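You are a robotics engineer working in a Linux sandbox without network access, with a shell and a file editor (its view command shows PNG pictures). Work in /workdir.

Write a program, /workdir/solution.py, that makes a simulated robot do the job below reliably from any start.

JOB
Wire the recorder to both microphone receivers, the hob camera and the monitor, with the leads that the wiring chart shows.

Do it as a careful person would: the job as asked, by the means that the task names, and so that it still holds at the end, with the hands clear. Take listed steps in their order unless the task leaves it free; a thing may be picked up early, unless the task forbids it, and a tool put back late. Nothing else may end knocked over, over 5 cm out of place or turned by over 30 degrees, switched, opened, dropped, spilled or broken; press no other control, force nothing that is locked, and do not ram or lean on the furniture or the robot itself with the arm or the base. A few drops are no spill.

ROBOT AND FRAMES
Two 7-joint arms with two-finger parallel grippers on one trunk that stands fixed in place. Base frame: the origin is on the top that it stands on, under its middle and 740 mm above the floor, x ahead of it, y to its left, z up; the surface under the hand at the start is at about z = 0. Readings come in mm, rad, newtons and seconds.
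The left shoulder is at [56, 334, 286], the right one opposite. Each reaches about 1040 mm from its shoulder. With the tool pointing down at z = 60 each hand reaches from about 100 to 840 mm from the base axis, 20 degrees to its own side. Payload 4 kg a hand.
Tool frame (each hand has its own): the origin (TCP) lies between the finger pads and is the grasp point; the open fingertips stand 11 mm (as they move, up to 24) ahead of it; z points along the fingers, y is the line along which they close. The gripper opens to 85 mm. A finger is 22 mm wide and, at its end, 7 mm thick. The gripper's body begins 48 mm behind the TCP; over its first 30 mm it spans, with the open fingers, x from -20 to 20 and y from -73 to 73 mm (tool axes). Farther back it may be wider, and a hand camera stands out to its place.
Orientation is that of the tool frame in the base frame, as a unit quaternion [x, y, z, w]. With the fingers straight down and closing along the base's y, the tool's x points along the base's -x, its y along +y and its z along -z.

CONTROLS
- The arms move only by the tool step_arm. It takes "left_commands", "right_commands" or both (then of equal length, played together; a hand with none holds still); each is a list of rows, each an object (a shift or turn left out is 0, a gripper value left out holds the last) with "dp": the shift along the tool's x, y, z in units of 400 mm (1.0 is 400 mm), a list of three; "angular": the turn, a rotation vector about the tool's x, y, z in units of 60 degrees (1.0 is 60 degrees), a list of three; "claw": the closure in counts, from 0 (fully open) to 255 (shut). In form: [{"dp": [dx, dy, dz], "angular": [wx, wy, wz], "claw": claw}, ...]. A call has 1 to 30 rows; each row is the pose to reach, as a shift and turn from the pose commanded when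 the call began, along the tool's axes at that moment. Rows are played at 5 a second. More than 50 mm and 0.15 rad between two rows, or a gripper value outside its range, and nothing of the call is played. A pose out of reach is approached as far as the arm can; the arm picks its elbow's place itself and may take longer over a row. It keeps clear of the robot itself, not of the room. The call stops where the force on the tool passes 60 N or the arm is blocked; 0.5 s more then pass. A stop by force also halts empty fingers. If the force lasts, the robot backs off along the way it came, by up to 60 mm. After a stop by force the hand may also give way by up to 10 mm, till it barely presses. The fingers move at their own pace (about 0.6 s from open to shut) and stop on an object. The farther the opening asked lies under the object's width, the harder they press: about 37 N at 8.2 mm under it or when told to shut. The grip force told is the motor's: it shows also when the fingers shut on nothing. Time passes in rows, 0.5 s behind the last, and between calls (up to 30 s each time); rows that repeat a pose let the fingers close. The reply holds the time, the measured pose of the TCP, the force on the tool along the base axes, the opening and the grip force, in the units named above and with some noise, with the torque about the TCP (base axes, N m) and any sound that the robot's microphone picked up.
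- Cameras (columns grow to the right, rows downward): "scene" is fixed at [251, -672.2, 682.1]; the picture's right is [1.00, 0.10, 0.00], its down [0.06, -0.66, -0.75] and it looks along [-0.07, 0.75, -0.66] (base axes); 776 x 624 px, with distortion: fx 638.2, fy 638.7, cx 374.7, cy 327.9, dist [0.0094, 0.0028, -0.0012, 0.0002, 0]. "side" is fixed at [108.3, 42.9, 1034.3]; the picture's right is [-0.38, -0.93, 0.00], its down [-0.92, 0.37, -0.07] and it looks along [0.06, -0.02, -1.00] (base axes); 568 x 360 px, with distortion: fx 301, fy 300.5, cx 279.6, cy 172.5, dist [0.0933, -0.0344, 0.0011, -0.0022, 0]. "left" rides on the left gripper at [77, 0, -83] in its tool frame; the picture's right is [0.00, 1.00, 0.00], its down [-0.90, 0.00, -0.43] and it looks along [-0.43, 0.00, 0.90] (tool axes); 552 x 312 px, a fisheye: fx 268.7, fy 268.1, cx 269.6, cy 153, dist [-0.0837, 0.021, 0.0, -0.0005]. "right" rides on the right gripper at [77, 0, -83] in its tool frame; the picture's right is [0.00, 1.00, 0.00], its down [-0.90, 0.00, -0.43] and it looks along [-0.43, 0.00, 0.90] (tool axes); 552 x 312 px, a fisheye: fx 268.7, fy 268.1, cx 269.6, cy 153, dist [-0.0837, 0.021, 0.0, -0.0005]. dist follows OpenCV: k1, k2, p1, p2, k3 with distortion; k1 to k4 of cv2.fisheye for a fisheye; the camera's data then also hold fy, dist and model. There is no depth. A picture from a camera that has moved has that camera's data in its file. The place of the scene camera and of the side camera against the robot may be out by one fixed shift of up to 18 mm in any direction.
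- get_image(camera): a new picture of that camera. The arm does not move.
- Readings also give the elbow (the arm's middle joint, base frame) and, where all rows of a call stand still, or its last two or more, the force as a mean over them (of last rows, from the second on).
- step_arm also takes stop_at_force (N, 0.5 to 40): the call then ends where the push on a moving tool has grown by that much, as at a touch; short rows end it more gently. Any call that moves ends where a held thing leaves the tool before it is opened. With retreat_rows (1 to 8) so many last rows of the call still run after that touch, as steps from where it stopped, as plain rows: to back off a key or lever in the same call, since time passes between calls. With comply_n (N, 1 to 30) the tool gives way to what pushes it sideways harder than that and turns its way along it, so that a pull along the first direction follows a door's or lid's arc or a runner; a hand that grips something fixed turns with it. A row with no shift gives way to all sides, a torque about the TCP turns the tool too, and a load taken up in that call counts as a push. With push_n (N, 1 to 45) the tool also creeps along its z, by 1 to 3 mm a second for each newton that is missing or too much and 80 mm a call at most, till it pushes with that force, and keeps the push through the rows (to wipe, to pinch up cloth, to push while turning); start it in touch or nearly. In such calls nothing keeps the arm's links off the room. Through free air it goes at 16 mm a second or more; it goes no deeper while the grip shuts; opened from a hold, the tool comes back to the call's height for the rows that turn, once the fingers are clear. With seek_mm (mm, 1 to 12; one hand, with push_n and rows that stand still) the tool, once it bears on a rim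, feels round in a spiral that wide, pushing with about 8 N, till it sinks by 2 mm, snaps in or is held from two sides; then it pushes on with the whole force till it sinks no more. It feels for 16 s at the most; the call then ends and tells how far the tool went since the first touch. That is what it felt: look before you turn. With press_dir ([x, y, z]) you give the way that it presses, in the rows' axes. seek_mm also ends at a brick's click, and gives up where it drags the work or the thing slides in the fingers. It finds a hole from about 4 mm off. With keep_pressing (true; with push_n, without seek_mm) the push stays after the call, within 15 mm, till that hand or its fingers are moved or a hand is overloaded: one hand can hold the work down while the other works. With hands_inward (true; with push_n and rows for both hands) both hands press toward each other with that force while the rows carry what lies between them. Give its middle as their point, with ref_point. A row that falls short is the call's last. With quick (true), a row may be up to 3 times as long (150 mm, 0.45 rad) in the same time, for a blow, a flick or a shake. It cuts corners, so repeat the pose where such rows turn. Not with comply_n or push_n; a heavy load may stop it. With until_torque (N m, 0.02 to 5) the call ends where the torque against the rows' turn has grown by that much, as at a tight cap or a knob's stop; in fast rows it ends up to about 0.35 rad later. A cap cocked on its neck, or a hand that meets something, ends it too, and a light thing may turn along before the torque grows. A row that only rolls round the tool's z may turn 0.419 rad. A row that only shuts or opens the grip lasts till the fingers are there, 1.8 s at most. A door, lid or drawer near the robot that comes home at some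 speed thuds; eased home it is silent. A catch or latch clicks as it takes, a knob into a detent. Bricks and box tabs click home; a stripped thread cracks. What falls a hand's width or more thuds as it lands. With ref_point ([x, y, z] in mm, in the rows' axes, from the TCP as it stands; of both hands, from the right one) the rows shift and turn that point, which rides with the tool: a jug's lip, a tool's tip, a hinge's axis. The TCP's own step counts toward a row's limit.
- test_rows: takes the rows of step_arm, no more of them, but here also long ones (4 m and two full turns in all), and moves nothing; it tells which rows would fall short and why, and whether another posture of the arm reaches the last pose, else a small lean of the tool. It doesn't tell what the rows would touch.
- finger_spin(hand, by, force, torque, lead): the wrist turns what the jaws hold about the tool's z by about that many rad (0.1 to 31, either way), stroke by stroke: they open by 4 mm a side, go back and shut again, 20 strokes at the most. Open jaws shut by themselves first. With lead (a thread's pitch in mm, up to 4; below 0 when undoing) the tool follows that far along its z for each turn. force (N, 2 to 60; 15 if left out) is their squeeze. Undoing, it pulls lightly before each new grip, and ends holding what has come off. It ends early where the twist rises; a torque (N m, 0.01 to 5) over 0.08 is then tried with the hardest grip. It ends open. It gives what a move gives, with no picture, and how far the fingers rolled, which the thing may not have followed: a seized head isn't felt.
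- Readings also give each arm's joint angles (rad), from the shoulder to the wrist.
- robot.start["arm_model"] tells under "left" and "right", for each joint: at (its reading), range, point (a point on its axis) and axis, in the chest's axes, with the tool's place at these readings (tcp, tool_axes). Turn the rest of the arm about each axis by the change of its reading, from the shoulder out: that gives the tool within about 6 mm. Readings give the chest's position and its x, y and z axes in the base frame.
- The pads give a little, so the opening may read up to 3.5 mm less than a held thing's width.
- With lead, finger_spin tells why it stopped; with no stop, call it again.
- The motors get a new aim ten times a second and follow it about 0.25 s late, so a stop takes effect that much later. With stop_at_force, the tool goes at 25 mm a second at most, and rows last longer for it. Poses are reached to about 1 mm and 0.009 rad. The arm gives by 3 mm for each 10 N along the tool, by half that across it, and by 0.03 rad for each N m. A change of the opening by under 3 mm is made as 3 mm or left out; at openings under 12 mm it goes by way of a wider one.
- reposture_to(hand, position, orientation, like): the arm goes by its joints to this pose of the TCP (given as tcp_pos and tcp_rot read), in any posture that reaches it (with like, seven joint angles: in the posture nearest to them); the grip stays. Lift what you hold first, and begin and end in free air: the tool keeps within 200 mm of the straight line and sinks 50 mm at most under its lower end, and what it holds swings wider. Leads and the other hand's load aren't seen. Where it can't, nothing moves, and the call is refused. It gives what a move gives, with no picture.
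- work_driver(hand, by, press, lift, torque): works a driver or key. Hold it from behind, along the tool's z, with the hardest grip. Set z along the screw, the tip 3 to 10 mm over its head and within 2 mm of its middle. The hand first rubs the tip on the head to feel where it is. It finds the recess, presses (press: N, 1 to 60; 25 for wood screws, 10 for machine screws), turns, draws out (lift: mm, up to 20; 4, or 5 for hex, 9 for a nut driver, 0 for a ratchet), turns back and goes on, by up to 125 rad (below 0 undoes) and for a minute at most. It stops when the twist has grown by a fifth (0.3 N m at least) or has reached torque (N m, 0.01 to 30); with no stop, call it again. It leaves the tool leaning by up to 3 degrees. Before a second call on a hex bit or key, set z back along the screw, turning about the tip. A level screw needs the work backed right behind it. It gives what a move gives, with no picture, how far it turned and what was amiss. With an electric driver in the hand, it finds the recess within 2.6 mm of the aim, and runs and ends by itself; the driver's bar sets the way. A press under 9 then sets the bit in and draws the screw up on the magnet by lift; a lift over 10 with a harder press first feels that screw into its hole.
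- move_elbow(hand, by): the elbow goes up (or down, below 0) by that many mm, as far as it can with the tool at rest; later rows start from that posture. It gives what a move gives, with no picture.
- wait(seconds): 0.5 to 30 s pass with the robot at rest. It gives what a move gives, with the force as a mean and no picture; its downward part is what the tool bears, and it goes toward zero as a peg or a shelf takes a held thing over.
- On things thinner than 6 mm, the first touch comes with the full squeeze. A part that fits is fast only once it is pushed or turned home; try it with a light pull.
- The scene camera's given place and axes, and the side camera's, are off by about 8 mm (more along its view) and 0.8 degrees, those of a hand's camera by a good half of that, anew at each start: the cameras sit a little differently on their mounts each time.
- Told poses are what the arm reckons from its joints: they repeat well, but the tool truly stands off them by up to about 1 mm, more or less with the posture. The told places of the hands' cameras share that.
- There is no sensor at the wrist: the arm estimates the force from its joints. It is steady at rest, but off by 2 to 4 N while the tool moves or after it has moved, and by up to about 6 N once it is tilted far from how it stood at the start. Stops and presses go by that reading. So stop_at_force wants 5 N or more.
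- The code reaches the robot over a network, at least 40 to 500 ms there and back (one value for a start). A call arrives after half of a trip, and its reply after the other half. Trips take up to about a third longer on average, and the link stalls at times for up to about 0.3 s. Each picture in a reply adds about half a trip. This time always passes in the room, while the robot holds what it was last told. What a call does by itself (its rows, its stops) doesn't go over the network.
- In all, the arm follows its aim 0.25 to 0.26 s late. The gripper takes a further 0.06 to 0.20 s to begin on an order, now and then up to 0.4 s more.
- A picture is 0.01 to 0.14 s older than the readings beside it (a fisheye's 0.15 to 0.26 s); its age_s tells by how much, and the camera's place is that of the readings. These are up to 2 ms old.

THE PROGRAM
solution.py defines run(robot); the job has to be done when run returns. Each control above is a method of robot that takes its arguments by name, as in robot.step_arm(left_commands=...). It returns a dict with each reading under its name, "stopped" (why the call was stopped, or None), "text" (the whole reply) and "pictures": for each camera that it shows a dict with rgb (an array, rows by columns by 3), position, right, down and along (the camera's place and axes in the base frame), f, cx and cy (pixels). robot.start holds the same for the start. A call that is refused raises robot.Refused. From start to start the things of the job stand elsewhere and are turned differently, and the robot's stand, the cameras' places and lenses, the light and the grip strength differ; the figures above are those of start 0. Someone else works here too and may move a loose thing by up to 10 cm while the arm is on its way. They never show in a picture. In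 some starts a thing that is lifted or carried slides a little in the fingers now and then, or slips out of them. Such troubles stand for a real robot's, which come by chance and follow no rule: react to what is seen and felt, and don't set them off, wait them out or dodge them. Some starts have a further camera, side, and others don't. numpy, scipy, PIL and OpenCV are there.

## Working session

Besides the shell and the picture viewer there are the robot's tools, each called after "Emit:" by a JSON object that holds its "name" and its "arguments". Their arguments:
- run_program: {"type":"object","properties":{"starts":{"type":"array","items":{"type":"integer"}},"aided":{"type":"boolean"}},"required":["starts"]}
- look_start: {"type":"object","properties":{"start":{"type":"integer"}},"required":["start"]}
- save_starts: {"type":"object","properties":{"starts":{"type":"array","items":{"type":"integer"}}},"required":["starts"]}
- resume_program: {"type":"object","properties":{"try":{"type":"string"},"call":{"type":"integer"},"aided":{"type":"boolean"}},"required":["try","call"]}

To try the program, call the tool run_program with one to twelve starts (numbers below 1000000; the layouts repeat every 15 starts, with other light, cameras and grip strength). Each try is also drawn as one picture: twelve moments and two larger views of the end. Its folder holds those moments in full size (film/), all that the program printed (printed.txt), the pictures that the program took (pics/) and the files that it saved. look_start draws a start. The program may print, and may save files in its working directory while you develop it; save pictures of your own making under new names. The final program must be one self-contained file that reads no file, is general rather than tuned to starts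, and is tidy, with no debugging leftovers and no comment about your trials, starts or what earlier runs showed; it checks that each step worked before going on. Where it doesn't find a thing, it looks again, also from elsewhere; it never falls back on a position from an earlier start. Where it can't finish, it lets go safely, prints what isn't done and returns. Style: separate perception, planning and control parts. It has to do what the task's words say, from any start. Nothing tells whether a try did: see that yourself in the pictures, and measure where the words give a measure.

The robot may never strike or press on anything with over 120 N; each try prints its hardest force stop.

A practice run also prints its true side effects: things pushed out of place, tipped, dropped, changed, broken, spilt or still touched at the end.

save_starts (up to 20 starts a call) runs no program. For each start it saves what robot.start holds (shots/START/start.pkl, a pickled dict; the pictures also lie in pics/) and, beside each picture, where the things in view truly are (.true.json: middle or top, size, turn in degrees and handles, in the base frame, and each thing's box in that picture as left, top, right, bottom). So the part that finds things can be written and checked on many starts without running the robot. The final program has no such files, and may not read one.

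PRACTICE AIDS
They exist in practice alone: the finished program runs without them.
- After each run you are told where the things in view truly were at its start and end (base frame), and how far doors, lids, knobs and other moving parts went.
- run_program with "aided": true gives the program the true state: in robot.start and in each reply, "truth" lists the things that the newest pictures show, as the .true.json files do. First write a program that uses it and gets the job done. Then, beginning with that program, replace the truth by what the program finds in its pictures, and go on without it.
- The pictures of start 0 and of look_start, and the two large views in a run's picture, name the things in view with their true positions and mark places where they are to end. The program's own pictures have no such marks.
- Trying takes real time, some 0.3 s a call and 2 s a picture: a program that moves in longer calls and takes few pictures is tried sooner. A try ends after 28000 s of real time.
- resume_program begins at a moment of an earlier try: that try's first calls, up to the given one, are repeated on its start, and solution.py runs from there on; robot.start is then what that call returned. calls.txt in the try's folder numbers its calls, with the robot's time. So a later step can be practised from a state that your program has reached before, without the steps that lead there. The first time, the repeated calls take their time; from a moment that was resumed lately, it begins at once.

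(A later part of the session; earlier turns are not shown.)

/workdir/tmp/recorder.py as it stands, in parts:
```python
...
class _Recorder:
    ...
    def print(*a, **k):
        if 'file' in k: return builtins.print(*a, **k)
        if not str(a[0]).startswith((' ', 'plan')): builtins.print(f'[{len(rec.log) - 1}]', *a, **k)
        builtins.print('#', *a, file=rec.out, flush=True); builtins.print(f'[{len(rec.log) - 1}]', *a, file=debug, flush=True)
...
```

```bash
cd /workdir && sed -n 1700,2331p solution.py
```

```text
    def _rate_path(self, plug, options, name):
        """What the hand passes on its way, what hides the spot from its camera, and how taut the lead gets."""
        path = options.path
        openings = np.where(np.arange(path.shape[1]) <= GRASP, options.opening[:, None], options.width[:, None])
        openings[:, -1] = options.release
        balls = hand_balls(path, openings)
        gaps = gap(self.solid, balls, HAND_RADII)
        sight = np.linspace(options.anchor[:, :3, 3], (path[:, HOVER] @ CAMERA_ON_TOOL)[:, :3, 3], 12, axis=1)
        cost = (shortfall(gaps[:, HOVER], 16, 25, 0.3) + shortfall(gaps[:, HOVER + 1:-1].min(axis=1), 3, 10, 0.6)
                + shortfall(gaps[:, -1], 2, 8, 0.8) + np.interp(gap(self.solid, sight[:, 1:], 0), (0, 10), (1.2, 0)))
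        if name is None:
            cost += shortfall(gap(self._loose(but=plug), balls[:, -1, TIPS], HAND_RADII[TIPS]), 1, 6, 1)
        twin = self.table.twin(plug)
        if twin and twin.socket:
            slack = options.tether[:, None] - np.linalg.norm(path[:, GRASP:, :2, 3] - twin.tail[:2], axis=2)
            cost += np.where(slack.min(axis=1) < np.minimum(slack[:, 0] - 15, 70), np.inf, 0)
        return cost

    def _assign(self, plug, options, side, name):
        """Tries the options with one arm, in every posture that it could begin them in."""
        arm = self.room.arms[side]
        now, surcharge = self.starts[side]
        if not len(options):
            return
        reach = arm.reach_margin(options.path[:, GRASP:]).min(axis=1)
        options["cost"] = options.cost + np.interp(reach, (0, 20), (2, 0))
        if self.near is None:
            index, swivel, postures = arm.postures_for(options.path[:, HOVER])
            costs = options.cost[index] + surcharge + 0.5 * np.abs(swivel) + travel_cost(now, postures)
        else:
            index = np.arange(len(options))
            postures, _ = arm.settle(np.tile(now, (len(options), 1)), options.path[:, HOVER], rounds=4)
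            change = np.abs(postures - now).max(axis=1)
            costs = options.cost + np.where(change < 0.6, change, np.inf)
        tried = Options(index=index, posture=postures, cost=costs).cheapest(None, self._limit(plug))
        if not len(tried):
            return
        steps, sound = arm.follow(tried.posture, options.path[tried.index])
        sound &= np.abs(np.diff(steps, axis=1)).max(axis=(1, 2)) < 0.6
        near_limits = shortfall(arm.joint_margin(steps).min(axis=1), 0.15, 0.45, 1.2)
        tried["cost"] = np.where(sound, tried.cost + near_limits, np.inf)
        tried = Options(tried, steps=steps).cheapest(60, self._limit(plug))
        gaps = self.room.link_gap(side, tried.steps, self.room.parked(opposite(side))).min(axis=1, initial=60)
        tried["cost"] = tried.cost + shortfall(gaps, 15, 50, 1.0)
        tried = tried.cheapest(1, self._limit(plug))
        if len(tried):
            option = options.pick(tried.index[0])
            self.best = Move(tried.cost[0] + self._out_of_turn(plug), side, tried.posture[0], option.path,
                             option.opening, option.width, (option.under, option.over), option.release, plug,
                             option.get("held"), name)


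# ======================================================================================
# Control
# ======================================================================================

class Refusal(Setback):
    """The robot turned a call down, and nothing moved."""


class Link:
    """The line to the robot, with its latest readings."""

    def __init__(self, robot):
        self.robot = robot
        self.reading = robot.start
        self.sounds = []        # a snap for each plug that went home, a pop for each that came out

    def ask(self, name, **arguments):
        try:
            return getattr(self.robot, name)(**arguments)
        except self.robot.Refused as refusal:
            raise Refusal(f"{name} was refused: {refusal}") from refusal

    def act(self, name, **arguments):
        self.reading = self.ask(name, **arguments)
        self.sounds += re.findall("snap|pop", str(self.reading.get("heard")))
        return self.reading


class Hand:
    """One arm with its gripper and camera."""
    CLAW_COUNTS = ((0, 22, 38.4, 85.3), (255, 190, 140, 0))

    def __init__(self, link, side):
        self.link = link
        self.side = side
        self.camera = Camera(link.reading["pictures"][side], self.pose)

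    def _read(self, name):
        return np.array(self.link.reading[f"{self.side}_{name}"], float)

    @property
    def pose(self):
        return frame(self._read("tcp_pos"), Rotation.from_quat(self._read("tcp_rot")).as_matrix())

    @property
    def posture(self):
        return self._read("joint angles")

    @property
    def width(self):
        return float(self._read("width"))

    def picture(self):
        self.link.act("wait", seconds=0.5)
        shot = self.link.ask("get_image", camera=self.side)["pictures"][self.side]
        return Picture(shot["rgb"], self.camera, self.pose)

    def _rows(self, poses, stride, start=None):
        """Rows of step_arm that pass through the poses, at most stride mm apart."""
        start = self.pose if start is None else start
        origin, rows = inverse(start), []
        for last, pose in zip([start, *poses], poses):
            distance, angle = separation(last, pose)
            count = max(1, int(np.ceil(max(distance / stride, angle / 0.12))))
            for share in np.arange(1, count + 1) / count:
                step = origin @ blend(last, pose, share)
                spin = Rotation.from_matrix(step[:3, :3]).as_rotvec()
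                rows.append({"dp": (step[:3, 3] / 400).tolist(), "angular": (spin / rad(60)).tolist()})
        return rows

    def _step(self, rows, **options):
        return self.link.act("step_arm", **{f"{self.side}_commands": rows}, **options)

    def can_glide(self, poses):
        rows = self._rows(poses, np.inf)[:30]
        return "fall short" not in self.link.ask("test_rows", **{f"{self.side}_commands": rows})["text"]

    def glide(self, poses, stride=35, **guard):
        """Moves the tool through the poses on straight lines and makes sure that it arrived."""
        poses = list(poses)
        while poses:
            count = max(n for n in range(1, len(poses) + 1) if n == 1 or len(self._rows(poses[:n], stride)) < 30)
            for way in (poses[:count], poses[count - 1:count]):
                rows = self._rows(way, stride)
                stopped = self._step(rows + rows[-1:], **guard)["stopped"]
                distance, angle = separation(self.pose, way[-1])
                if stopped or distance < 3 and angle < 0.04:
                    break
            if stopped or distance > 5 or angle > 0.06:
                raise Setback(f"the {self.side} hand did not arrive ({stopped or f'{distance:.0f} mm short'})")
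            poses = poses[count:]

    def feel(self, pose, force, stride=4):
        """Moves slowly toward the pose until something pushes back; tells whether it did.

        Where the tool falls short without a stop, its aim is taken back to where it is.
        """
        stride = max(stride, separation(self.pose, pose)[0] / 29)
        stopped = self._step(self._rows([pose], stride), stop_at_force=force)["stopped"]
        if not stopped and separation(self.pose, pose)[0] > 5:
            self._step(self._rows([self.pose], 20, start=pose))
        return bool(stopped)

    def seek(self, direction, tip, force):
        """Feels round for a hole and pushes into it. The tool gives way about the tip, a point in its own frame."""
        self._step([{}] * 10, push_n=force, seek_mm=5, press_dir=(self.pose[:3, :3].T @ direction).tolist(),
                   ref_point=tip.tolist())

    def open_to(self, width):
        """Sets the opening; 0 shuts the fingers on whatever is between them."""
        self._step([{"claw": int(round(np.interp(width, *self.CLAW_COUNTS)))}] * 2)

    def repose(self, arm, way, stretch):
        """Goes through the postures by the joints, in stretches short enough to keep to the planned line."""
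        for posture in way:
            count = int(np.ceil(np.abs(posture - self.posture).max() / stretch))
            for like in np.linspace(self.posture, posture, count + 1)[1:]:
                pose = arm.pose(like)
                orientation = Rotation.from_matrix(pose[:3, :3]).as_quat()
                stopped = self.link.act("reposture_to", hand=self.side, position=pose[:3, 3].tolist(),
                                        orientation=orientation.tolist(), like=like.tolist())["stopped"]
                if stopped or separation(self.pose, pose)[0] > 15:
                    raise Setback(f"the {self.side} arm did not arrive ({stopped or 'out of reach'})")


class Arms:
    """Moves one arm at a time through free air, with the other parked at its own side."""

    def __init__(self, robot):
        self.link = Link(robot)
        self.hands = {side: Hand(self.link, side) for side in SIDES}
        self.models = {side: ArmModel(robot.start, side) for side in SIDES}
        self.room = Room(self.models)
        self.cameras = [block(x, y, z, bottom=z) for x, y, z in
                        (shot["position"] for name, shot in robot.start["pictures"].items() if name not in SIDES)]
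        self.router = Router(self.room)
        self.parked = set()

    @property
    def working_hand(self):
        return self.hands[min(SIDES, key=self.change_cost)]

    def rise(self):
        """Lifts both hands off their starting places, up and away from the chart."""
        for hand in self.hands.values():
            x, _, z = hand.pose[:3, 3]
            hand.glide([shift(min(0, 380 - x), 0, max(0, 400 - z)) @ hand.pose], stride=45)
            hand.open_to(TRAVEL_OPENING)

    def _obstacle(self, side):
        return self.room.arm_blocks(side, self.hands[side].posture)

    def _travel(self, side, posture):
        hand, others = self.hands[side], self._obstacle(opposite(side))
        try:
            hand.repose(self.models[side], self.router.route(side, hand.posture, posture, others), stretch=0.7)
        except Refusal:
            hand.repose(self.models[side], self.router.route(side, hand.posture, posture, others), stretch=0.25)

    def park(self, side):
        """Brings the hand out to the arm's own side, and away from the fixed cameras."""
        if side in self.parked:
            return
        x, y, _ = self.models[side].base
        forward, outward, heading = grid((-100, 0, 120, 240), (330, 240), rad(np.arange(0, 360, 30)))
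        poses = shift(x + forward, y + np.sign(y) * outward, 400) @ pointing_down(heading, 0)
        hiding = 1 - gap(self.cameras, hand_balls(poses, TRAVEL_OPENING), HAND_RADII, most=150) / 150
        costs = 3 * hiding + (330 - outward) / 100 + np.abs(forward - 60) / 200
        others = self._obstacle(opposite(side))
        posture = self.router.best_posture(side, self.hands[side].posture, poses, costs, others)[1]
        if posture is None:
            raise Setback(f"no place to park the {side} arm")
        self._travel(side, posture)
        self.parked.add(side)

    def go(self, side, posture):
        self.park(opposite(side))
        self.parked.discard(side)
        self._travel(side, posture)
        return self.hands[side]

    def retire(self):
        """Leaves both hands well clear of the work."""
        for side in sorted(SIDES, key=lambda side: self.hands[side].pose[2, 3]):
            try:
                self.park(side)
            except Setback as setback:
                print(f"The {side} arm stays where it is: {setback}.")

    def starts(self):
        """Each arm's posture, with what it costs to change over to that arm."""
        return {side: (hand.posture, self.change_cost(side)) for side, hand in self.hands.items()}

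    def change_cost(self, side):
        return 1.0 if side in self.parked and opposite(side) not in self.parked else 0.0

    def look(self, poses, costs, sides=SIDES):
        """Takes a picture from the best of the tool poses that an arm can reach, or gives None."""
        options = [(*self.router.best_posture(side, self.hands[side].posture, poses, costs + self.change_cost(side),
                                              self.room.parked(opposite(side))), side) for side in sides]
        for _, posture, side in sorted(options, key=lambda option: option[0]):
            try:
                if posture is not None:
                    return self.go(side, posture).picture()
            except Setback as setback:
                print(f"No look with the {side} hand: {setback}.")
        return None


class Handling:
    """Carries out a move with one hand, which already hovers over its spot."""
    SNAG = 11           # a pull of so many N on the cable ends a carry
    UNPLUG = 25         # the same while a plug is drawn out of its socket
    PUSH = 30           # on a plug that is to go home
    GIVE = 35           # the arm may have to aim so many mm beyond home to push that hard

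    def __init__(self, hand, move):
        self.hand = hand
        self.move = move
        self.path = move.path
        self.taken = False
        self.felt_width = 0

    @property
    def holding(self):
        return self.taken and self.hand.width > 2

    def _check_hold(self, square=False):
        """Makes sure by their opening that the fingers hold the thing, and if asked that they hold it squarely."""
        under, over = self.move.leeway
        if not -under < self.hand.width - self.move.width < (1.8 if square else over):
            raise Setback(f"the fingers hold {self.hand.width:.1f} mm instead of {self.move.width:.1f} mm")

    def take(self):
        """Feels its way down to the table, shuts the fingers and makes sure of what they hold."""
        hand, grasp = self.hand, self.path[GRASP]
        hand.open_to(self.move.opening)
        if not hand.can_glide(self.path[:GRASP + 1]):
            raise Setback("the hand can't reach down there")
        hand.glide(self.path[:ABOVE + 1], stride=25)
        height = hand.pose[2, 3] - grasp[2, 3] + 1.2 if hand.feel(shift(z=-5) @ grasp, force=6) else 0
        if height > 4.5:
            raise Setback(f"the fingers met something {height:.0f} mm too early")
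        hand.glide([shift(z=height) @ grasp])
        hand.open_to(0)
        self.felt_width = hand.width
        self.path = shift(z=hand.pose[2, 3] - grasp[2, 3]) @ self.path
        self._check_hold()
        self.taken = True
        self._check_hold(square=bool(self.move.socket))

    def carry(self):
        """Goes along the path up to its last step."""
        pull = self.UNPLUG if self.move.plug.socket else self.SNAG
        self.hand.glide(self.path[GRASP + 1:-1], stride=22, stop_at_force=pull)
        self._check_hold()

    def lay_down(self):
        if self.hand.feel(self.path[-1], force=7) and self.hand.pose[2, 3] > self.path[-1][2, 3] + 6:
            raise Setback("something lies in the place that was to be free")

    def put_back(self, way):
        """Goes back as far as the cable lets it, and feels its way down from there."""
        try:
            self.hand.glide(way[:-1], stride=22, stop_at_force=self.SNAG)
        finally:
            self.hand.feel(shift(z=way[-1][2, 3] - self.hand.pose[2, 3]) @ self.hand.pose, force=7)

    def plug_in(self, socket):
        """From just before the socket's mouth, feels the plug in and pushes till it snaps home."""
        hand, plug, home = self.hand, self.move.plug, self.path[-1]
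        seat = socket.pose @ shift(-BODY_HALF)
        stand_off = socket.shape.tip_length + STAND_OFF
        picture = hand.picture()
        ahead = find_along(picture, plug.colour, plug.shape, seat @ shift(-stand_off), np.arange(-14, 14.1, 0.5))
        if ahead is None or abs(ahead) > 10:
            raise Setback("the plug has shifted in the fingers")
        if sleeve_darkness(picture, seat @ shift(ahead - stand_off)) < 0.1:
            raise Setback("the plug is back to front")
        for _ in range(3):
            depth = self._push_home(socket, home)
            if depth is None:
                return
            jammed = hand.pose
            if depth > 4:
                home = straightened(home, jammed, socket)
            outward = -seat[:3, 0]
            hand.glide([shift(*((depth + 8) * outward)) @ jammed, shift(*(stand_off * outward)) @ home], stride=6)
            self._check_hold(square=True)
        raise Setback("the plug did not go home")

    def _push_home(self, socket, home):
        """Gives None once the plug has snapped in, else how deep its tip got."""
        hand, inward, length = self.hand, socket.pose[:3, 0], socket.shape.tip_length
        heard_before = len(hand.link.sounds)

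        def snapped():
            return "snap" in hand.link.sounds[heard_before:]

        def depth():
            return length + (hand.pose[:3, 3] - home[:3, 3]) @ inward

        touched = hand.feel(shift(*(8 * inward)) @ home, force=7) or snapped()
        if touched and not snapped() and depth() < 9:
            hand.seek(inward, place(inverse(home) @ socket.pose, [[length, 0, 0]])[0], self.PUSH)
            if snapped():
                return None
        if touched and depth() > 2:
            hand.feel(shift(*((length - depth() + self.GIVE) * inward)) @ hand.pose, self.PUSH, stride=2)
        return None if snapped() else depth()

    def let_go(self, room):
        """Opens the fingers and draws them out upward between their pads' planes, then also away from the devices.

        There they spread and narrow to shed any cable that has caught behind a pad, and feel that they are free.
        """
        hand = self.hand
        hand.open_to(max(hand.width + 10, self.move.release if self.taken else self.move.opening))
        closing = hand.pose[:3, 1]
        clear = shift(*(28 * unit(np.array([0, 0, 1]) - closing[2] * closing))) @ hand.pose
        back = 15 if self.move.socket and clear[2, 3] > self.path[-1][2, 3] + 15 else 0
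        above = shift(-back, 0, max(125 - clear[2, 3], 25)) @ clear
        hand.glide([clear])
        for _ in range(3):
            hand.feel(above, force=self.SNAG)
            hand.open_to(room.widest_opening(hand.pose, hand.width))
            hand.open_to(TRAVEL_OPENING)
            if not hand.feel(shift(z=55) @ above, force=self.SNAG):
                return
        raise Setback("something holds the fingers back")


# ======================================================================================
# The job
# ======================================================================================

class Survey:
    """Finds and names the sockets, calibrates the hand cameras on them and reads the chart."""

    def __init__(self, arms):
        self.arms = arms
        self.pictures = []
        self.sightings = []

    def _look(self, side, target, heading, distance):
        picture = self.arms.look(*views(target, heading, 35, distance), sides=(side,))
        if picture:
            self.pictures.append(picture)
            self.sightings += find_plates(picture)

    def find_sockets(self):
        for side, y, distance in (("right", -170, 300), ("left", 170, 300), ("left", 500, 300), ("right", -500, 300),
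                                  ("right", -80, 240), ("right", 120, 240), ("left", 350, 240), ("left", 650, 240)):
            self._look(side, (np.mean(SEARCH_RANGE), y, SOCKET_HEIGHT), 0, distance)
            sockets = name_sockets(locate_sockets(self.sightings))
            if sockets:
                self.arms.room.set_devices(sockets)
                return sockets
        raise Setback("the sockets were not all found")

    def calibrate(self, side, sockets):
        """Looks at the sockets within the arm's reach from both sides and from the front."""
        base = self.arms.models[side].base
        places = np.array([socket.pose[:3, 3] for socket in sockets.values()])
        middle = places.mean(axis=0)
        middle[1] = np.clip((middle[1] + base[1]) / 2, places[:, 1].min() + 100, places[:, 1].max() - 100)
        for heading, distance in ((35, 230), (0, 210), (-35, 230))[::1 if side == "left" else -1]:
            self._look(side, middle, heading, distance)

    def read_chart(self, sockets):
        x, y, _ = sockets["CAM"].pose[:3, 3] + [CHART_BEHIND, 0, 0]
        for beside, distance in ((0, 450), (150, 430), (-150, 430), (0, 560)):
            picture = self.arms.look(*views((x, y + beside, 200), 0, 65, distance))
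            colours = picture and read_chart(picture, x)
            if colours:
                return dict(zip(colours, CHART_ROWS))
        raise Setback("the wiring chart could not be read")

    def run(self):
        """Gives the sockets by name, and the names of each lead's two sockets by its colour."""
        sockets = self.find_sockets()
        self.calibrate("left", sockets)
        leads = self.read_chart(sockets)
        self.calibrate("right", sockets)
        sockets = name_sockets(locate_sockets(self.sightings)) or sockets
        self.arms.room.set_devices(sockets)
        measure_ground(self.pictures, sockets)
        return sockets, leads


class Wiring:
    """Plugs in one lead after the other, looking at the table anew before every move."""
    ROUNDS = 4
    MOVES_FOR_A_LEAD = 12   # in each round
    CLEARING_MOVES = 3      # to get another lead's plugs away from a lead's sockets
    STANDING_OUT = 2.7      # a plug that is further out than this is not home

    def __init__(self, arms, sockets, leads):
        self.arms = arms
        self.sockets = sockets
        self.leads = leads
        self.colours = {name: colour for colour, names in leads.items() for name in names}
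        self.table = Table(sockets, {colour: sockets[names[0]].shape for colour, names in leads.items()})
        self.planner = MovePlanner(arms.room, self.table, sockets)
        self.seated = set()     # sockets whose plug was heard to snap in and is seen to be home
        self.clearing_left = dict.fromkeys(leads, self.CLEARING_MOVES)

    def open_sockets(self, colour):
        return [name for name in self.leads[colour] if name not in self.seated]

    def inspect(self, names):
        """Looks at the sockets from close by, and once more from the side at those that don't seem right."""
        for heading in (0, 30):
            waiting, names = sorted(names, key=lambda name: self.sockets[name].pose[1, 3]), []
            while waiting:
                places = np.array([self.sockets[name].pose[:3, 3] for name in waiting])
                count = np.sum(places[:, 1] < places[0, 1] + 150)
                picture = self.arms.look(*views(places[:count].mean(axis=0), heading, 15, 180 + 12 * count))
                for name in waiting[:count]:
                    out = picture and self.table.inspect(picture, name, self.colours[name])
                    if out is None or out > self.STANDING_OUT:
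                        names.append(name)
                waiting = waiting[count:]
        self.seated -= set(names)

    def _look_down(self, x, y, distance):
        picture = self.arms.look(*views((x, y, 0), 0, 0, distance))
        if picture:
            self.table.add(picture)

    def find_plugs(self, colour):
        """Looks down from both sides of where the lead was last seen, then from elsewhere, then along its cable."""
        table = self.table
        y = table.last_seen.get(colour, np.mean([self.sockets[name].pose[1, 3] for name in self.leads[colour]]))
        way = 1 if self.arms.working_hand.pose[1, 3] < y else -1
        spots = ((130, -100), (130, 100), (130, -260), (130, 260), (210, 0), (60, 0), (130, -450), (130, 450))
        for number, (before, beside) in enumerate(spots):
            well_seen = all(plug.sure and table.baseline(plug) > 110 for plug in table.loose(colour))
            if not table.missing(colour) and (well_seen or number > 3):
                break
            self._look_down(table.ground.front - before, y + way * beside, 400)
        for _ in range(4):
            if table.missing(colour) and (spot := table.unexplored(colour)) is not None:
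                self._look_down(*spot[:2], 220)
        return table.loose(colour)

    def tasks(self, colour):
        """What could be moved next for the lead, the most pressing first, as plugs with the sockets to make way for.

        Another lead's plug that lies close before one of its sockets would later be out of the fingers' reach.
        """
        names = self.open_sockets(colour)
        part_way = [self.table.inserted[name] for name in names if name in self.table.inserted]
        places = np.array([self.sockets[name].pose[:2, 3] for name in names])
        in_the_way = [plug for plug in self.table.plugs if plug.colour != colour and self.open_sockets(plug.colour)
                      and (np.abs(plug.place - places) < CRAMPED - 10).all(axis=1).any()]
        clearing = [([plug], names) for plug in in_the_way if self.clearing_left[colour] > 0]
        return [([plug], ()) for plug in part_way] + clearing + [(self.table.loose(colour), ())]

    def choose(self, colour):
        for plugs, make_way in self.tasks(colour):
            names = self.open_sockets(plugs[0].colour if plugs else colour)
            move = self.planner.best_move(plugs, names, self.arms.starts(), make_way=make_way)
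            if move:
                return move, make_way
        return None, ()

    def _hover(self, move):
        try:
            return self.arms.go(move.side, move.posture)
        except Setback:
            self.planner.note_failure(move)
            raise

    def plan(self, colour):
        """Chooses a move, brings the hand over its spot, and settles the move from a close look."""
        self.find_plugs(colour)
        for tolerance in (2, 4, np.inf):
            move, make_way = self.choose(colour)
            if move is None:
                return None
            hand = self._hover(move)
            if move.plug.socket:
                return move
            self.table.add(hand.picture())
            plugs = list(filter(move.plug.is_at, self.table.plugs))
            if not plugs:
                self.table.forget(but_last=True)
                raise Setback("a plug no longer lies where it was seen")
            settled = self.planner.best_move(plugs, self.open_sockets(move.plug.colour), {move.side: (hand.posture, 0)},
                                             near=move.spot, make_way=make_way)
            if settled and settled.cost < move.cost + tolerance:
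                self.clearing_left[colour] -= bool(make_way)
                return settled
            self.planner.failed.append(move.path[GRASP])
        return None

    def carry_out(self, move):
        handling = Handling(self.arms.hands[move.side], move)
        heard_before = len(self.arms.link.sounds)
        touched = {move.plug.socket} - {None}
        try:
            handling.take()
            handling.carry()
            if move.socket:
                touched.add(move.socket)
                handling.plug_in(self.sockets[move.socket])
                self.seated.add(move.socket)
            else:
                handling.lay_down()
        except Setback:
            self.planner.note_failure(move)
            if handling.holding:
                touched = {move.plug.socket} - {None}
                handling.put_back(self.planner.way_back(move, handling.hand.pose))
            raise
        finally:
            if handling.taken and not touched:
                self.planner.note_shift(move, handling.hand.pose)
            self.table.note_width(move.plug, handling.felt_width)
            self.table.forget()
            self._withdraw(handling)
            if "pop" in self.arms.link.sounds[heard_before:]:
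                touched |= set(self.table.inserted)
            self.inspect(touched)

    def _withdraw(self, handling):
        try:
            handling.let_go(self.arms.room)
        except Setback as setback:
            print(f"On letting go, {setback}.")

    def wire(self, colour):
        impasses = 0
        for _ in range(self.MOVES_FOR_A_LEAD):
            if not self.open_sockets(colour) or impasses == 2:
                return
            try:
                move = self.plan(colour)
                if move:
                    self.carry_out(move)
                else:
                    impasses += 1
                    self.table.forget()
            except Setback as setback:
                print(f"The {colour} lead: {setback}.")

    def order(self):
        """The leads in the job's order; of the two microphones', the one with a plug nearer the devices goes first."""
        first, second, *rest = self.leads
        nearness = {colour: max((plug.place[0] for plug in self.find_plugs(colour)), default=0)
                    for colour in (first, second)}
        return sorted(nearness, key=nearness.get, reverse=True) + rest

    def run(self):
        colours = self.order()
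        for _ in range(self.ROUNDS):
            for colour in colours:
                self.wire(colour)
            self.inspect(self.seated)
            if len(self.seated) == len(self.sockets):
                return


def run(robot):
    arms = Arms(robot)
    wiring = None
    try:
        arms.rise()
        wiring = Wiring(arms, *Survey(arms).run())
        wiring.run()
    except Setback as setback:
        print(f"Stopped: {setback}.")
    finally:
        arms.retire()
    missing = [name for row in CHART_ROWS for name in row if wiring is None or name not in wiring.seated]
    if missing:
        print(f"Not done: no plug is home in {', '.join(missing)}.")
    else:
        print("All four leads are plugged in at both ends.")
```

View /workdir/tmp/v486.png

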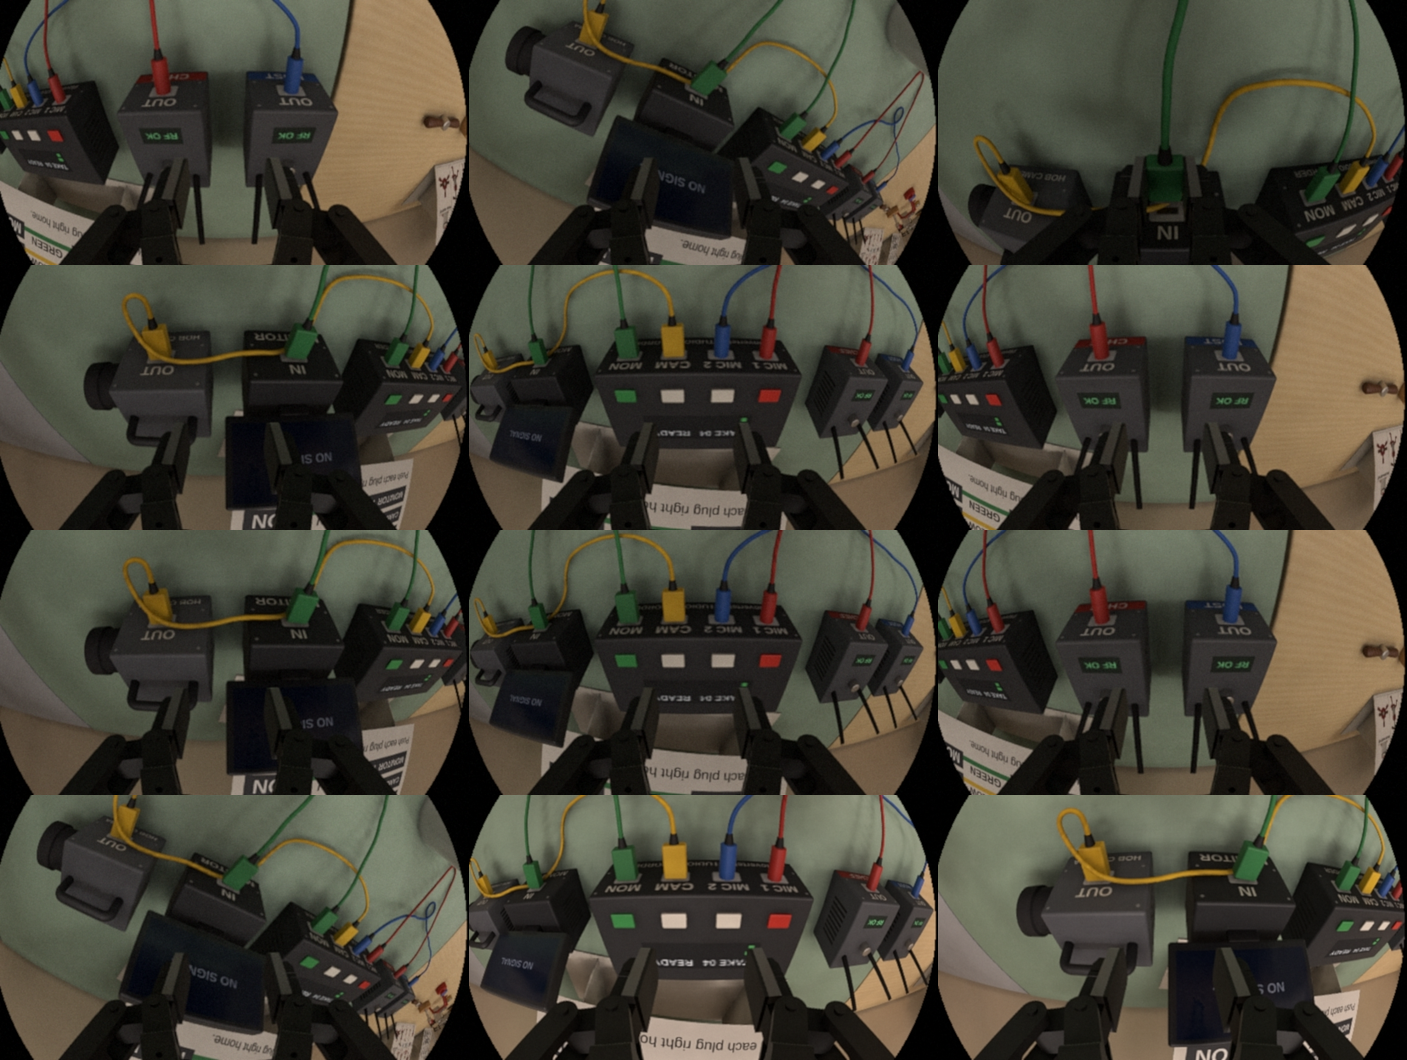

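View /workdir/tmp/v488.png

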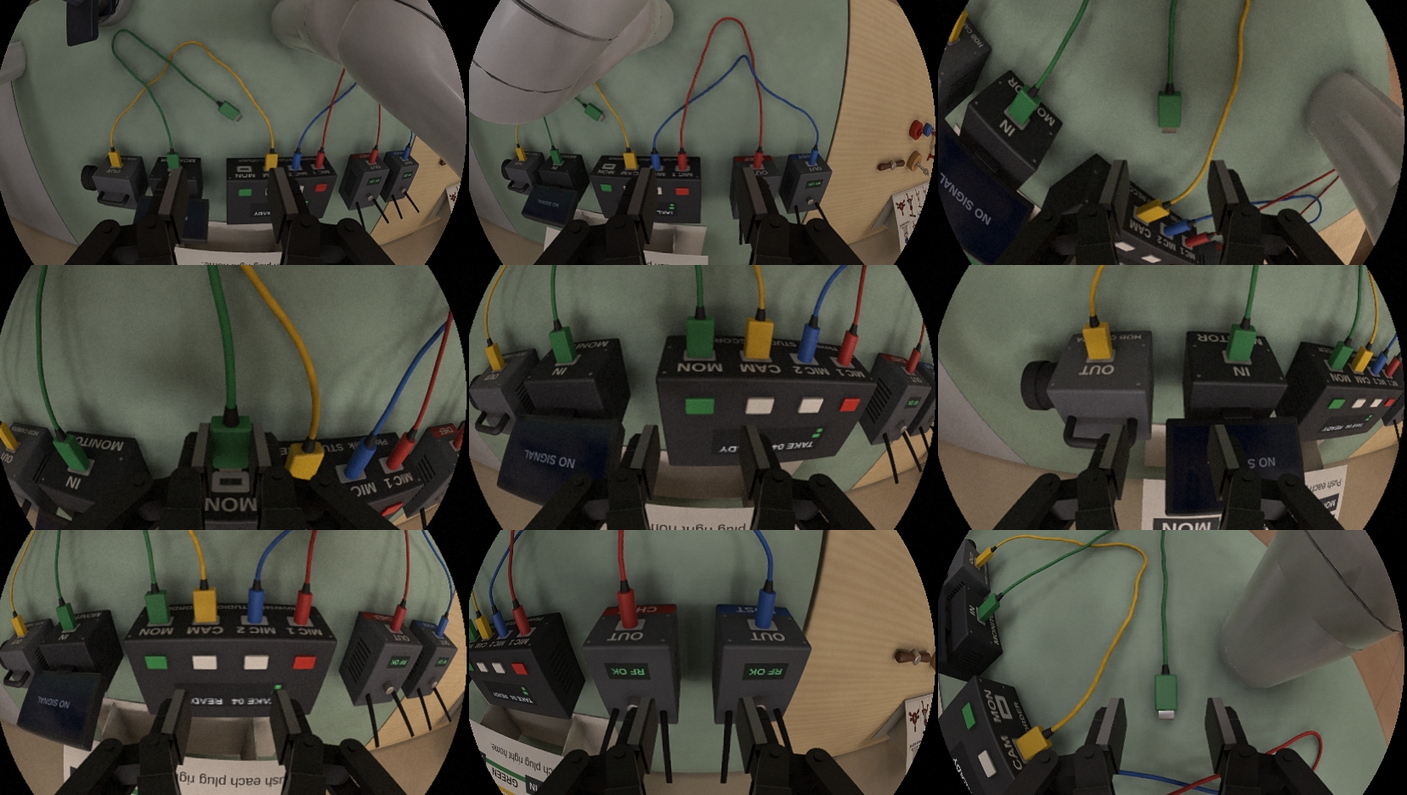

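```bash
cd /workdir && ls -d runs/* | python3 -c "
import sys,re
for l in sys.stdin:
    l=l.strip()
    m=re.match(r'runs/(\d+)_start(\d+)',l)
    if m and int(m[2])%15 in (6,) and int(m[1])>=20: print(l, open(l+'/calls.txt').read().strip().split('\n')[-1])
"; wc -l src/*; ls tmp/*.py | tr '\n' ' '
```

```text
runs/021_start21 842 1539.1 s reposture_to
runs/024_start36 2122 3911.7 s reposture_to
runs/025_start66 489 968.8 s reposture_to
runs/026_start81 559 1240.3 s reposture_to
runs/027_start96 581 1289.3 s reposture_to
runs/028_start156 571 1142.0 s reposture_to
runs/029_start186 490 943.1 s reposture_to
runs/036_start306 1061 2485.8 s reposture_to
runs/037_start306 578 1306.2 s reposture_to
runs/039_start456 674 1451.7 s reposture_to
runs/040_start486 1010 2408.4 s reposture_to
   143 src/1_geometry.py
   279 src/2_perception.py
   410 src/2b_plugs.py
   314 src/3a_arm.py
    13 src/3b_views.py
   590 src/3c_moves.py
   332 src/4_control.py
   250 src/5_job.py
  2331 total
tmp/a.py tmp/allov.py tmp/before_wrap.py tmp/cam.py tmp/describe.py tmp/dev.py tmp/e1.py tmp/exp.py tmp/final_v7.py tmp/final_v8.py tmp/final_v9.py tmp/kin.py tmp/lay.py tmp/m.py tmp/m2.py tmp/main.py tmp/mm.py tmp/mont.py tmp/ov.py tmp/probe1.py tmp/probe2.py tmp/probe3.py tmp/recorder.py tmp/sf.py tmp/sg.py tmp/sm.py tmp/sp.py tmp/survey_exp.py tmp/t.py tmp/t1.py tmp/t10.py tmp/t11.py tmp/t12.py tmp/t13.py tmp/t2.py tmp/t20.py tmp/t21.py tmp/t22.py tmp/t3.py tmp/t30.py tmp/t31.py tmp/t32.py tmp/t33.py tmp/t34.py tmp/t35.py tmp/t36.py tmp/t37.py tmp/t38.py tmp/t39.py tmp/t4.py tmp/t40.py tmp/t41.py tmp/t9.py 
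```

```bash
cd /workdir && sed -n 1,420p solution.py
```

```text
"""Wires the recorder to both microphone receivers, the hob camera and the monitor.

Parts, in order: knowledge of the equipment, geometry, perception, planning, control, the job.
Lengths are in mm, angles in rad, and poses are 4 x 4 matrices in the base frame.
"""
import itertools
import re
from dataclasses import dataclass, replace

import cv2
import numpy as np
from scipy import ndimage, optimize
from scipy.sparse import csgraph
from scipy.spatial import KDTree
from scipy.spatial.transform import Rotation

rad = np.radians
SIDES = ("left", "right")


class Setback(Exception):
    """A step did not work out."""


# ======================================================================================
# The equipment
# ======================================================================================

@dataclass(frozen=True)
class PlugShape:
    """A kind of plug. Its frame lies in the middle of its body, with x toward the tip."""
    name: str
    width: float
    height: float
    tip_length: float
    tip_width: float
    round: bool


JACK = PlugShape("jack", 15, 15, 30, 6.4, True)
VIDEO = PlugShape("video", 21, 12, 9, 14, False)
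VIDEO_ON_EDGE = PlugShape("video, on its edge", 12, 21, 9, 5, False)
BODY_HALF = 17          # half the length of a plug's body
EDGE_RADIUS = 1.2       # of the body's edges
RELIEF = 10             # length of the black sleeve behind the body
CABLE_RADIUS = 2.3
CABLE_LENGTH = 450      # from sleeve to sleeve
SOCKET_HEIGHT = 43
SOCKET_PITCH = 48       # on the recorder
PLATE = (26.5, 18.5)    # the light plate round a socket
SEARCH_RANGE = (240, 400)   # how far before the robot the row of devices is looked for
CHART_BEHIND = 280      # about how far behind the sockets the chart stands

RECORDER_SOCKETS = (("MIC 1", JACK), ("MIC 2", JACK), ("CAM", VIDEO), ("MON", VIDEO))
CHART_ROWS = (("CHEF", "MIC 1"), ("HOST", "MIC 2"), ("CAMERA", "CAM"), ("MONITOR", "MON"))

# Boxes round the devices: depth from, depth to, half width, top; measured from their sockets.
DEVICE_BOXES = {
    "recorder": ((0, 130, 104, 76), (22, 130, 104, 84)),
    "CHEF": ((0, 115, 41, 79), (55, 115, 41, 97), (75, 140, 58, 160)),
    "HOST": ((0, 115, 41, 79), (55, 115, 41, 97), (75, 140, 58, 160)),
    "CAMERA": ((0, 110, 45, 91), (22, 60, 45, 123), (15, 90, 85, 78)),
    "MONITOR": ((0, 90, 46, 81), (26, 90, 68, 125), (36, 90, 68, 176)),
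}

# Colours as (log red/green, log blue/green) against a neutral ground.
COLOURS = {"red": (1.25, 0.05), "blue": (-0.35, 0.7), "yellow": (0.33, -1.2), "green": (-0.6, -0.42)}


# ======================================================================================
# Geometry
# ======================================================================================

def unit(vectors):
    return vectors / np.linalg.norm(vectors, axis=-1, keepdims=True)


def wrap(angle):
    return (angle + np.pi) % (2 * np.pi) - np.pi


def grid(*ranges):
    """Every combination of the values, as one flat array for each range."""
    return [values.ravel() for values in np.meshgrid(*ranges, indexing="ij")]


def frame(position, axes):
    pose = np.eye(4)
    pose[:3, :3], pose[:3, 3] = axes, position
    return pose


def shift(x=0.0, y=0.0, z=0.0):
    """Poses that only shift; like those of turn, the arguments may be arrays."""
    offset = np.stack(np.broadcast_arrays(x, y, z), axis=-1)
    poses = np.tile(np.eye(4), offset.shape[:-1] + (1, 1))
    poses[..., :3, 3] = offset
    return poses


def turn(axis, angle):
    i, j = {"x": (1, 2), "y": (2, 0), "z": (0, 1)}[axis]
    poses = np.tile(np.eye(4), np.shape(angle) + (1, 1))
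    poses[..., i, i] = poses[..., j, j] = np.cos(angle)
    poses[..., j, i] = np.sin(angle)
    poses[..., i, j] = -np.sin(angle)
    return poses


def pointing_down(heading, tilt):
    """The tool's turn with its camera behind it and its fingers tilted toward the heading."""
    return turn("z", heading) @ turn("y", np.pi - tilt)


def inverse(poses):
    return np.linalg.inv(poses)


def place(poses, points):
    """Points (..., n, 3) given in the frames of the poses, in the base frame."""
    return np.asarray(points, float) @ np.swapaxes(poses[..., :3, :3], -1, -2) + poses[..., None, :3, 3]


def heading_of(poses):
    return np.arctan2(poses[..., 1, 0], poses[..., 0, 0])


def small_move(values):
    """The pose for a shift and a rotation vector."""
    return frame(values[:3], Rotation.from_rotvec(values[3:]).as_matrix())


def separation(first, second):
    """The distance and the angle between two poses."""
    step = inverse(first) @ second
    return np.linalg.norm(step[:3, 3]), Rotation.from_matrix(step[:3, :3]).magnitude()


def blend(first, second, share):
    """The pose that lies the given share of the way between two poses."""
    step = inverse(first) @ second
    spin = Rotation.from_matrix(step[:3, :3]).as_rotvec()
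    return first @ small_move(share * np.r_[step[:3, 3], spin])


# ======================================================================================
# Perception: pictures, sockets and the chart
# ======================================================================================

class Camera:
    """A hand's fisheye camera. Its mount and its colour cast are refined during the survey."""

    def __init__(self, shot, tool):
        left, _, right = np.linalg.svd(np.array([shot["right"], shot["down"], shot["along"]], float).T)
        self.told_mount = self.mount = inverse(tool) @ frame(shot["position"], left @ right)
        self.focus = np.array([shot["f"], shot.get("fy", shot["f"])], float)
        self.middle = np.array([shot["cx"], shot["cy"]], float)
        self.lens = np.array(shot["dist"][:4], float)
        self.ground = np.zeros(2)       # the chroma of the table top

    def bend(self, angle):
        """How far from the picture's middle a ray at this angle falls, in focal lengths."""
        return angle * np.polyval([*self.lens[::-1], 1], angle ** 2)


class Picture:
    """A picture of a hand's camera, with the pose that the tool had."""

    def __init__(self, rgb, camera, tool):
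        self.rgb = np.asarray(rgb, np.float32)
        self.camera = camera
        self.tool = tool

    @property
    def pose(self):
        return self.tool @ self.camera.mount

    @property
    def eye(self):
        return self.pose[:3, 3]

    def seen(self, points):
        return (np.asarray(points, float) - self.eye) @ self.pose[:3, :3]

    def project(self, points):
        seen = self.seen(points)
        off_axis = np.hypot(seen[..., 0], seen[..., 1]) + 1e-9
        bent = self.camera.bend(np.arctan2(off_axis, seen[..., 2]))
        return seen[..., :2] * (bent / off_axis)[..., None] * self.camera.focus + self.camera.middle

    def rays(self, pixels):
        """The directions in which the pixels look."""
        outward = (pixels - self.camera.middle) / self.camera.focus + 1e-9
        angles = np.linspace(0, 1.4, 200)
        angle = np.interp(np.linalg.norm(outward, axis=1), self.camera.bend(angles), angles)[:, None]
        return np.hstack([np.sin(angle) * unit(outward), np.cos(angle)]) @ self.pose[:3, :3].T

    def distance(self, point):
        return np.linalg.norm(point - self.eye, axis=-1)

    def shows(self, points):
        """Whether the points fall into the part of the picture that neither the rim nor the fingers hide."""
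        column, row = np.moveaxis(self.project(points) - self.camera.middle, -1, 0)
        return (np.hypot(column, row) < 262) & (row > 3 - self.camera.middle[1]) & (row < 32)

    def sample(self, points, image=None):
        """The image's values at a two-dimensional array of points."""
        pixels = self.project(points).astype(np.float32)
        return cv2.remap(self.rgb if image is None else image, pixels, None, cv2.INTER_LINEAR)


def chroma(rgb):
    logs = np.log(rgb + 6)
    return np.stack([logs[..., 0] - logs[..., 1], logs[..., 2] - logs[..., 1]], axis=-1)


def tint(rgb, ground, colour):
    """How fully each pixel has the colour: 0 on the ground, about 1 on a thing of that colour."""
    full = np.array(COLOURS[colour], np.float32)
    along = (chroma(rgb) - np.float32(ground)) @ unit(full)
    return np.clip((along - 0.8 * foreign_tint(rgb, ground, colour)) / np.linalg.norm(full), 0, 1.2)


def foreign_tint(rgb, ground, colour):
    """How far each pixel's chroma is from any mixture of the colour and the ground."""
    red, blue = unit(np.array(COLOURS[colour], np.float32))
    return np.abs((chroma(rgb) - np.float32(ground)) @ np.array([-blue, red]))


def upright_plane(x, ys, zs):
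    """Points of a plane that faces the robot, with a row for each height."""
    return np.stack(np.broadcast_arrays(x, np.asarray(ys)[None, :], np.asarray(zs)[:, None]), axis=-1)


def level_plane(xs, ys, z):
    return np.stack(np.broadcast_arrays(np.asarray(xs)[:, None], np.asarray(ys)[None, :], z), axis=-1)


@dataclass
class Sighting:
    """A socket's plate, seen in one picture along a ray of the camera's frame."""
    picture: Picture
    ray: np.ndarray
    shape: PlugShape
    score: float

    @property
    def direction(self):
        return self.picture.pose[:3, :3] @ self.ray

    @property
    def point(self):
        eye, direction = self.picture.eye, self.direction
        return eye + direction * (SOCKET_HEIGHT - eye[2]) / direction[2]

    @property
    def sharpness(self):
        """Pixels for each mm of the plate's face, roughly."""
        return self.picture.camera.focus[0] * self.direction[0] / self.picture.distance(self.point)


@dataclass
class Socket:
    """Its pose lies in the middle of its mouth, with x pointing into it."""
    shape: PlugShape
    pose: np.ndarray
    sightings: list

    def face(self, ys, zs):
        """The device's face round the socket, from the best picture of it; zs count from the socket."""
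        picture = max(self.sightings, key=lambda sighting: sighting.sharpness).picture
        return picture.sample(place(self.pose, upright_plane(0, ys, zs)))


def plate_pattern(shape):
    z, y = np.mgrid[-12:12.01:0.25, -17:17.01:0.25]
    hole = np.hypot(y, z) < 3.9 if shape.round else (np.abs(y) < 7.7) & (np.abs(z) < 2.9)
    plate = (np.abs(y) < PLATE[0] / 2) & (np.abs(z) < PLATE[1] / 2) & ~hole
    return ndimage.gaussian_filter(plate.astype(np.float32), 4)[::4, ::4].copy()


def peak_offset(three):
    return 0.5 * (three[0] - three[2]) / min(three[0] - 2 * three[1] + three[2], -1e-6)


def find_plates(picture):
    """Finds the sockets' plates by unrolling the picture onto upright planes at a range of distances."""
    grey = picture.rgb.min(axis=2)
    ys, zs = picture.eye[1] + np.arange(-330, 331), SOCKET_HEIGHT + np.arange(-20, 21)
    patterns = {shape: plate_pattern(shape) for shape in (JACK, VIDEO)}
    found = []
    for x in np.arange(SEARCH_RANGE[0], SEARCH_RANGE[1] + 21, 8):
        plane = picture.sample(upright_plane(x, ys, zs), grey)
        for shape, pattern in patterns.items():
            match = cv2.matchTemplate(plane, pattern, cv2.TM_CCOEFF_NORMED)
            peaks = (match > 0.87) & (match == ndimage.maximum_filter(match, 9))
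            for row, column in np.argwhere(peaks[1:-1, 1:-1]) + 1:
                near = match[row - 1:row + 2, column - 1:column + 2]
                point = np.array([x, ys[column + 17] + peak_offset(near[1]), zs[row + 12] + peak_offset(near[:, 1])])
                if picture.shows(point + [0, 0, 12]):
                    found.append(Sighting(picture, unit(picture.seen(point)), shape, match[row, column]))
    best = []
    for sighting in sorted(found, key=lambda sighting: -sighting.score):
        if all(np.linalg.norm(sighting.point - other.point) > 25 for other in best):
            best.append(sighting)
    return best


def group_sightings(sightings):
    """Sorts the sightings into sockets, from the robot's left to its right."""
    groups = []
    for sighting in sorted(sightings, key=lambda sighting: abs(sighting.direction[1])):
        apart = [abs(sighting.point[1] - group[0].point[1]) for group in groups]
        if min(apart, default=np.inf) > 36:
            groups.append([sighting])
        elif min(apart) < 15:
            groups[int(np.argmin(apart))].append(sighting)
    return sorted(groups, key=lambda group: -group[0].point[1])


def adjust_bundle(groups):
    """Finds the sockets' places and the cameras' mounts that best explain all sightings together."""
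    sightings = [sighting for group in groups for sighting in group]
    pictures = list(dict.fromkeys(sighting.picture for sighting in sightings))
    cameras = list(dict.fromkeys(picture.camera for picture in pictures))
    of_socket = np.repeat(np.arange(len(groups)), [len(group) for group in groups])
    of_picture = [pictures.index(sighting.picture) for sighting in sightings]
    of_camera = [cameras.index(picture.camera) for picture in pictures]
    tools, rays = np.array([picture.tool for picture in pictures]), np.array([sighting.ray for sighting in sightings])
    first_places = np.array([group[0].point[:2] for group in groups])
    ends = np.cumsum([6 * len(cameras), 3 * len(pictures), 2 * len(groups)])

    def unpack(values):
        errors, sags, moves = np.split(values, ends[:2])
        mounts = [camera.told_mount @ small_move(error * [5, 5, 5, 0.008, 0.008, 0.008])
                  for camera, error in zip(cameras, errors.reshape(-1, 6))]
        return np.array(mounts), 0.4 * sags.reshape(-1, 3), first_places + moves.reshape(-1, 2)

    def row_line(places):
        return np.polyfit(places[:, 1], places[:, 0], 1) if len(places) > 1 else np.array([0, places[0, 0]])

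    def misfit(values):
        mounts, sags, places = unpack(values)
        views = inverse(shift(*sags.T) @ tools @ mounts[of_camera])[of_picture]
        points = np.column_stack([places, np.full(len(places), SOCKET_HEIGHT)])[of_socket]
        off_ray = (unit(place(views, points[:, None])[:, 0]) - rays) / 0.001
        off_row = (places[:, 0] - np.polyval(row_line(places), places[:, 1])) / 0.5
        return np.concatenate([off_ray.ravel(), off_row, values[:ends[1]]])

    values = optimize.least_squares(misfit, np.zeros(ends[2])).x
    mounts, _, places = unpack(optimize.least_squares(misfit, values, loss="soft_l1", f_scale=2).x)
    for camera, mount in zip(cameras, mounts):
        camera.mount = mount
    heading = -np.arctan(row_line(places)[0])
    return [Socket(max(group, key=lambda sighting: sighting.sharpness).shape,
                   shift(x, y, SOCKET_HEIGHT) @ turn("z", heading), group) for (x, y), group in zip(places, groups)]


def locate_sockets(sightings):
    """The sockets from left to right; the second round groups the sightings with the mounts already corrected."""
    sockets = []
    for _ in range(2 if sightings else 0):
        sockets = adjust_bundle(group_sightings(sightings))
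    return sockets


def band_redness(socket):
    """The receivers carry a coloured name band under the socket: red for CHEF, blue for HOST."""
    band = chroma(socket.face(np.arange(-34, 35), np.arange(-37, -23)))
    return np.median(band[..., 0] - band[..., 1])


def label_width(socket):
    """How wide the lettering over the socket is: OUT on the camera, IN on the monitor."""
    ys = np.arange(-24, 25)
    label = socket.face(ys, np.arange(14, 25)).min(axis=2)
    ink = np.maximum(label - np.mean(np.percentile(label, (20, 97))), 0).sum(axis=0)
    return np.sqrt((ink * ys ** 2).sum() / ink.sum())


def name_sockets(sockets):
    """Tells which socket is which, or gives None while the row is not complete."""
    shapes = [shape for _, shape in RECORDER_SOCKETS]
    for first in range(len(sockets) - 3):
        four = sockets[first:first + 4]
        steps = -np.diff([socket.pose[1, 3] for socket in four])
        if [socket.shape for socket in four] != shapes or np.abs(steps - SOCKET_PITCH).max() > 6:
            continue
        others = sockets[:first] + sockets[first + 4:]
        receivers = sorted((socket for socket in others if socket.shape is JACK), key=band_redness)
        screens = sorted((socket for socket in others if socket.shape is VIDEO), key=label_width)
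        if len(receivers) == len(screens) == 2:
            names = [name for name, _ in RECORDER_SOCKETS] + ["HOST", "CHEF", "MONITOR", "CAMERA"]
            return dict(zip(names, four + receivers + screens))
    return None


def measure_ground(pictures, sockets):
    """Gives each camera the chroma that the table in front of the devices has in its pictures."""
    x, y, _ = np.mean([socket.pose[:3, 3] for socket in sockets.values()], axis=0)
    table = level_plane(x - np.arange(15, 160, 4), y + np.arange(-300, 301, 4), 0)
    for camera in {picture.camera for picture in pictures}:
        samples = [picture.sample(table)[picture.shows(table)] for picture in pictures if picture.camera is camera]
        camera.ground = np.median(chroma(np.concatenate(samples)), axis=0)


def read_chart(picture, x):
    """The colours of the chart's four bars from the top down, or None where the picture doesn't show them near x."""
    ys, zs = picture.eye[1] + np.arange(-600, 601, 2), np.arange(40, 420, 2)
    sheet = picture.sample(upright_plane(x, ys, zs))
    white = sheet.min(axis=2)
    paper = np.median(chroma(sheet[white >= np.percentile(white, 96)]), axis=0)
    bars = []
    for colour in COLOURS:
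        _, _, boxes, middles = cv2.connectedComponentsWithStats(np.uint8(tint(sheet, paper, colour) > 0.35))
        bars.append([(row, column, colour) for (_, _, width, _, area), (column, row) in zip(boxes[1:], middles[1:])
                     if 35 < width < 120 and 2 < area / width < 14])
    for four in itertools.product(*bars):
        rows, columns, colours = zip(*sorted(four, reverse=True))
        if np.ptp(columns) < 25 and np.ptp(np.diff(rows)) < 8 and np.ptp(rows) > 40:
```

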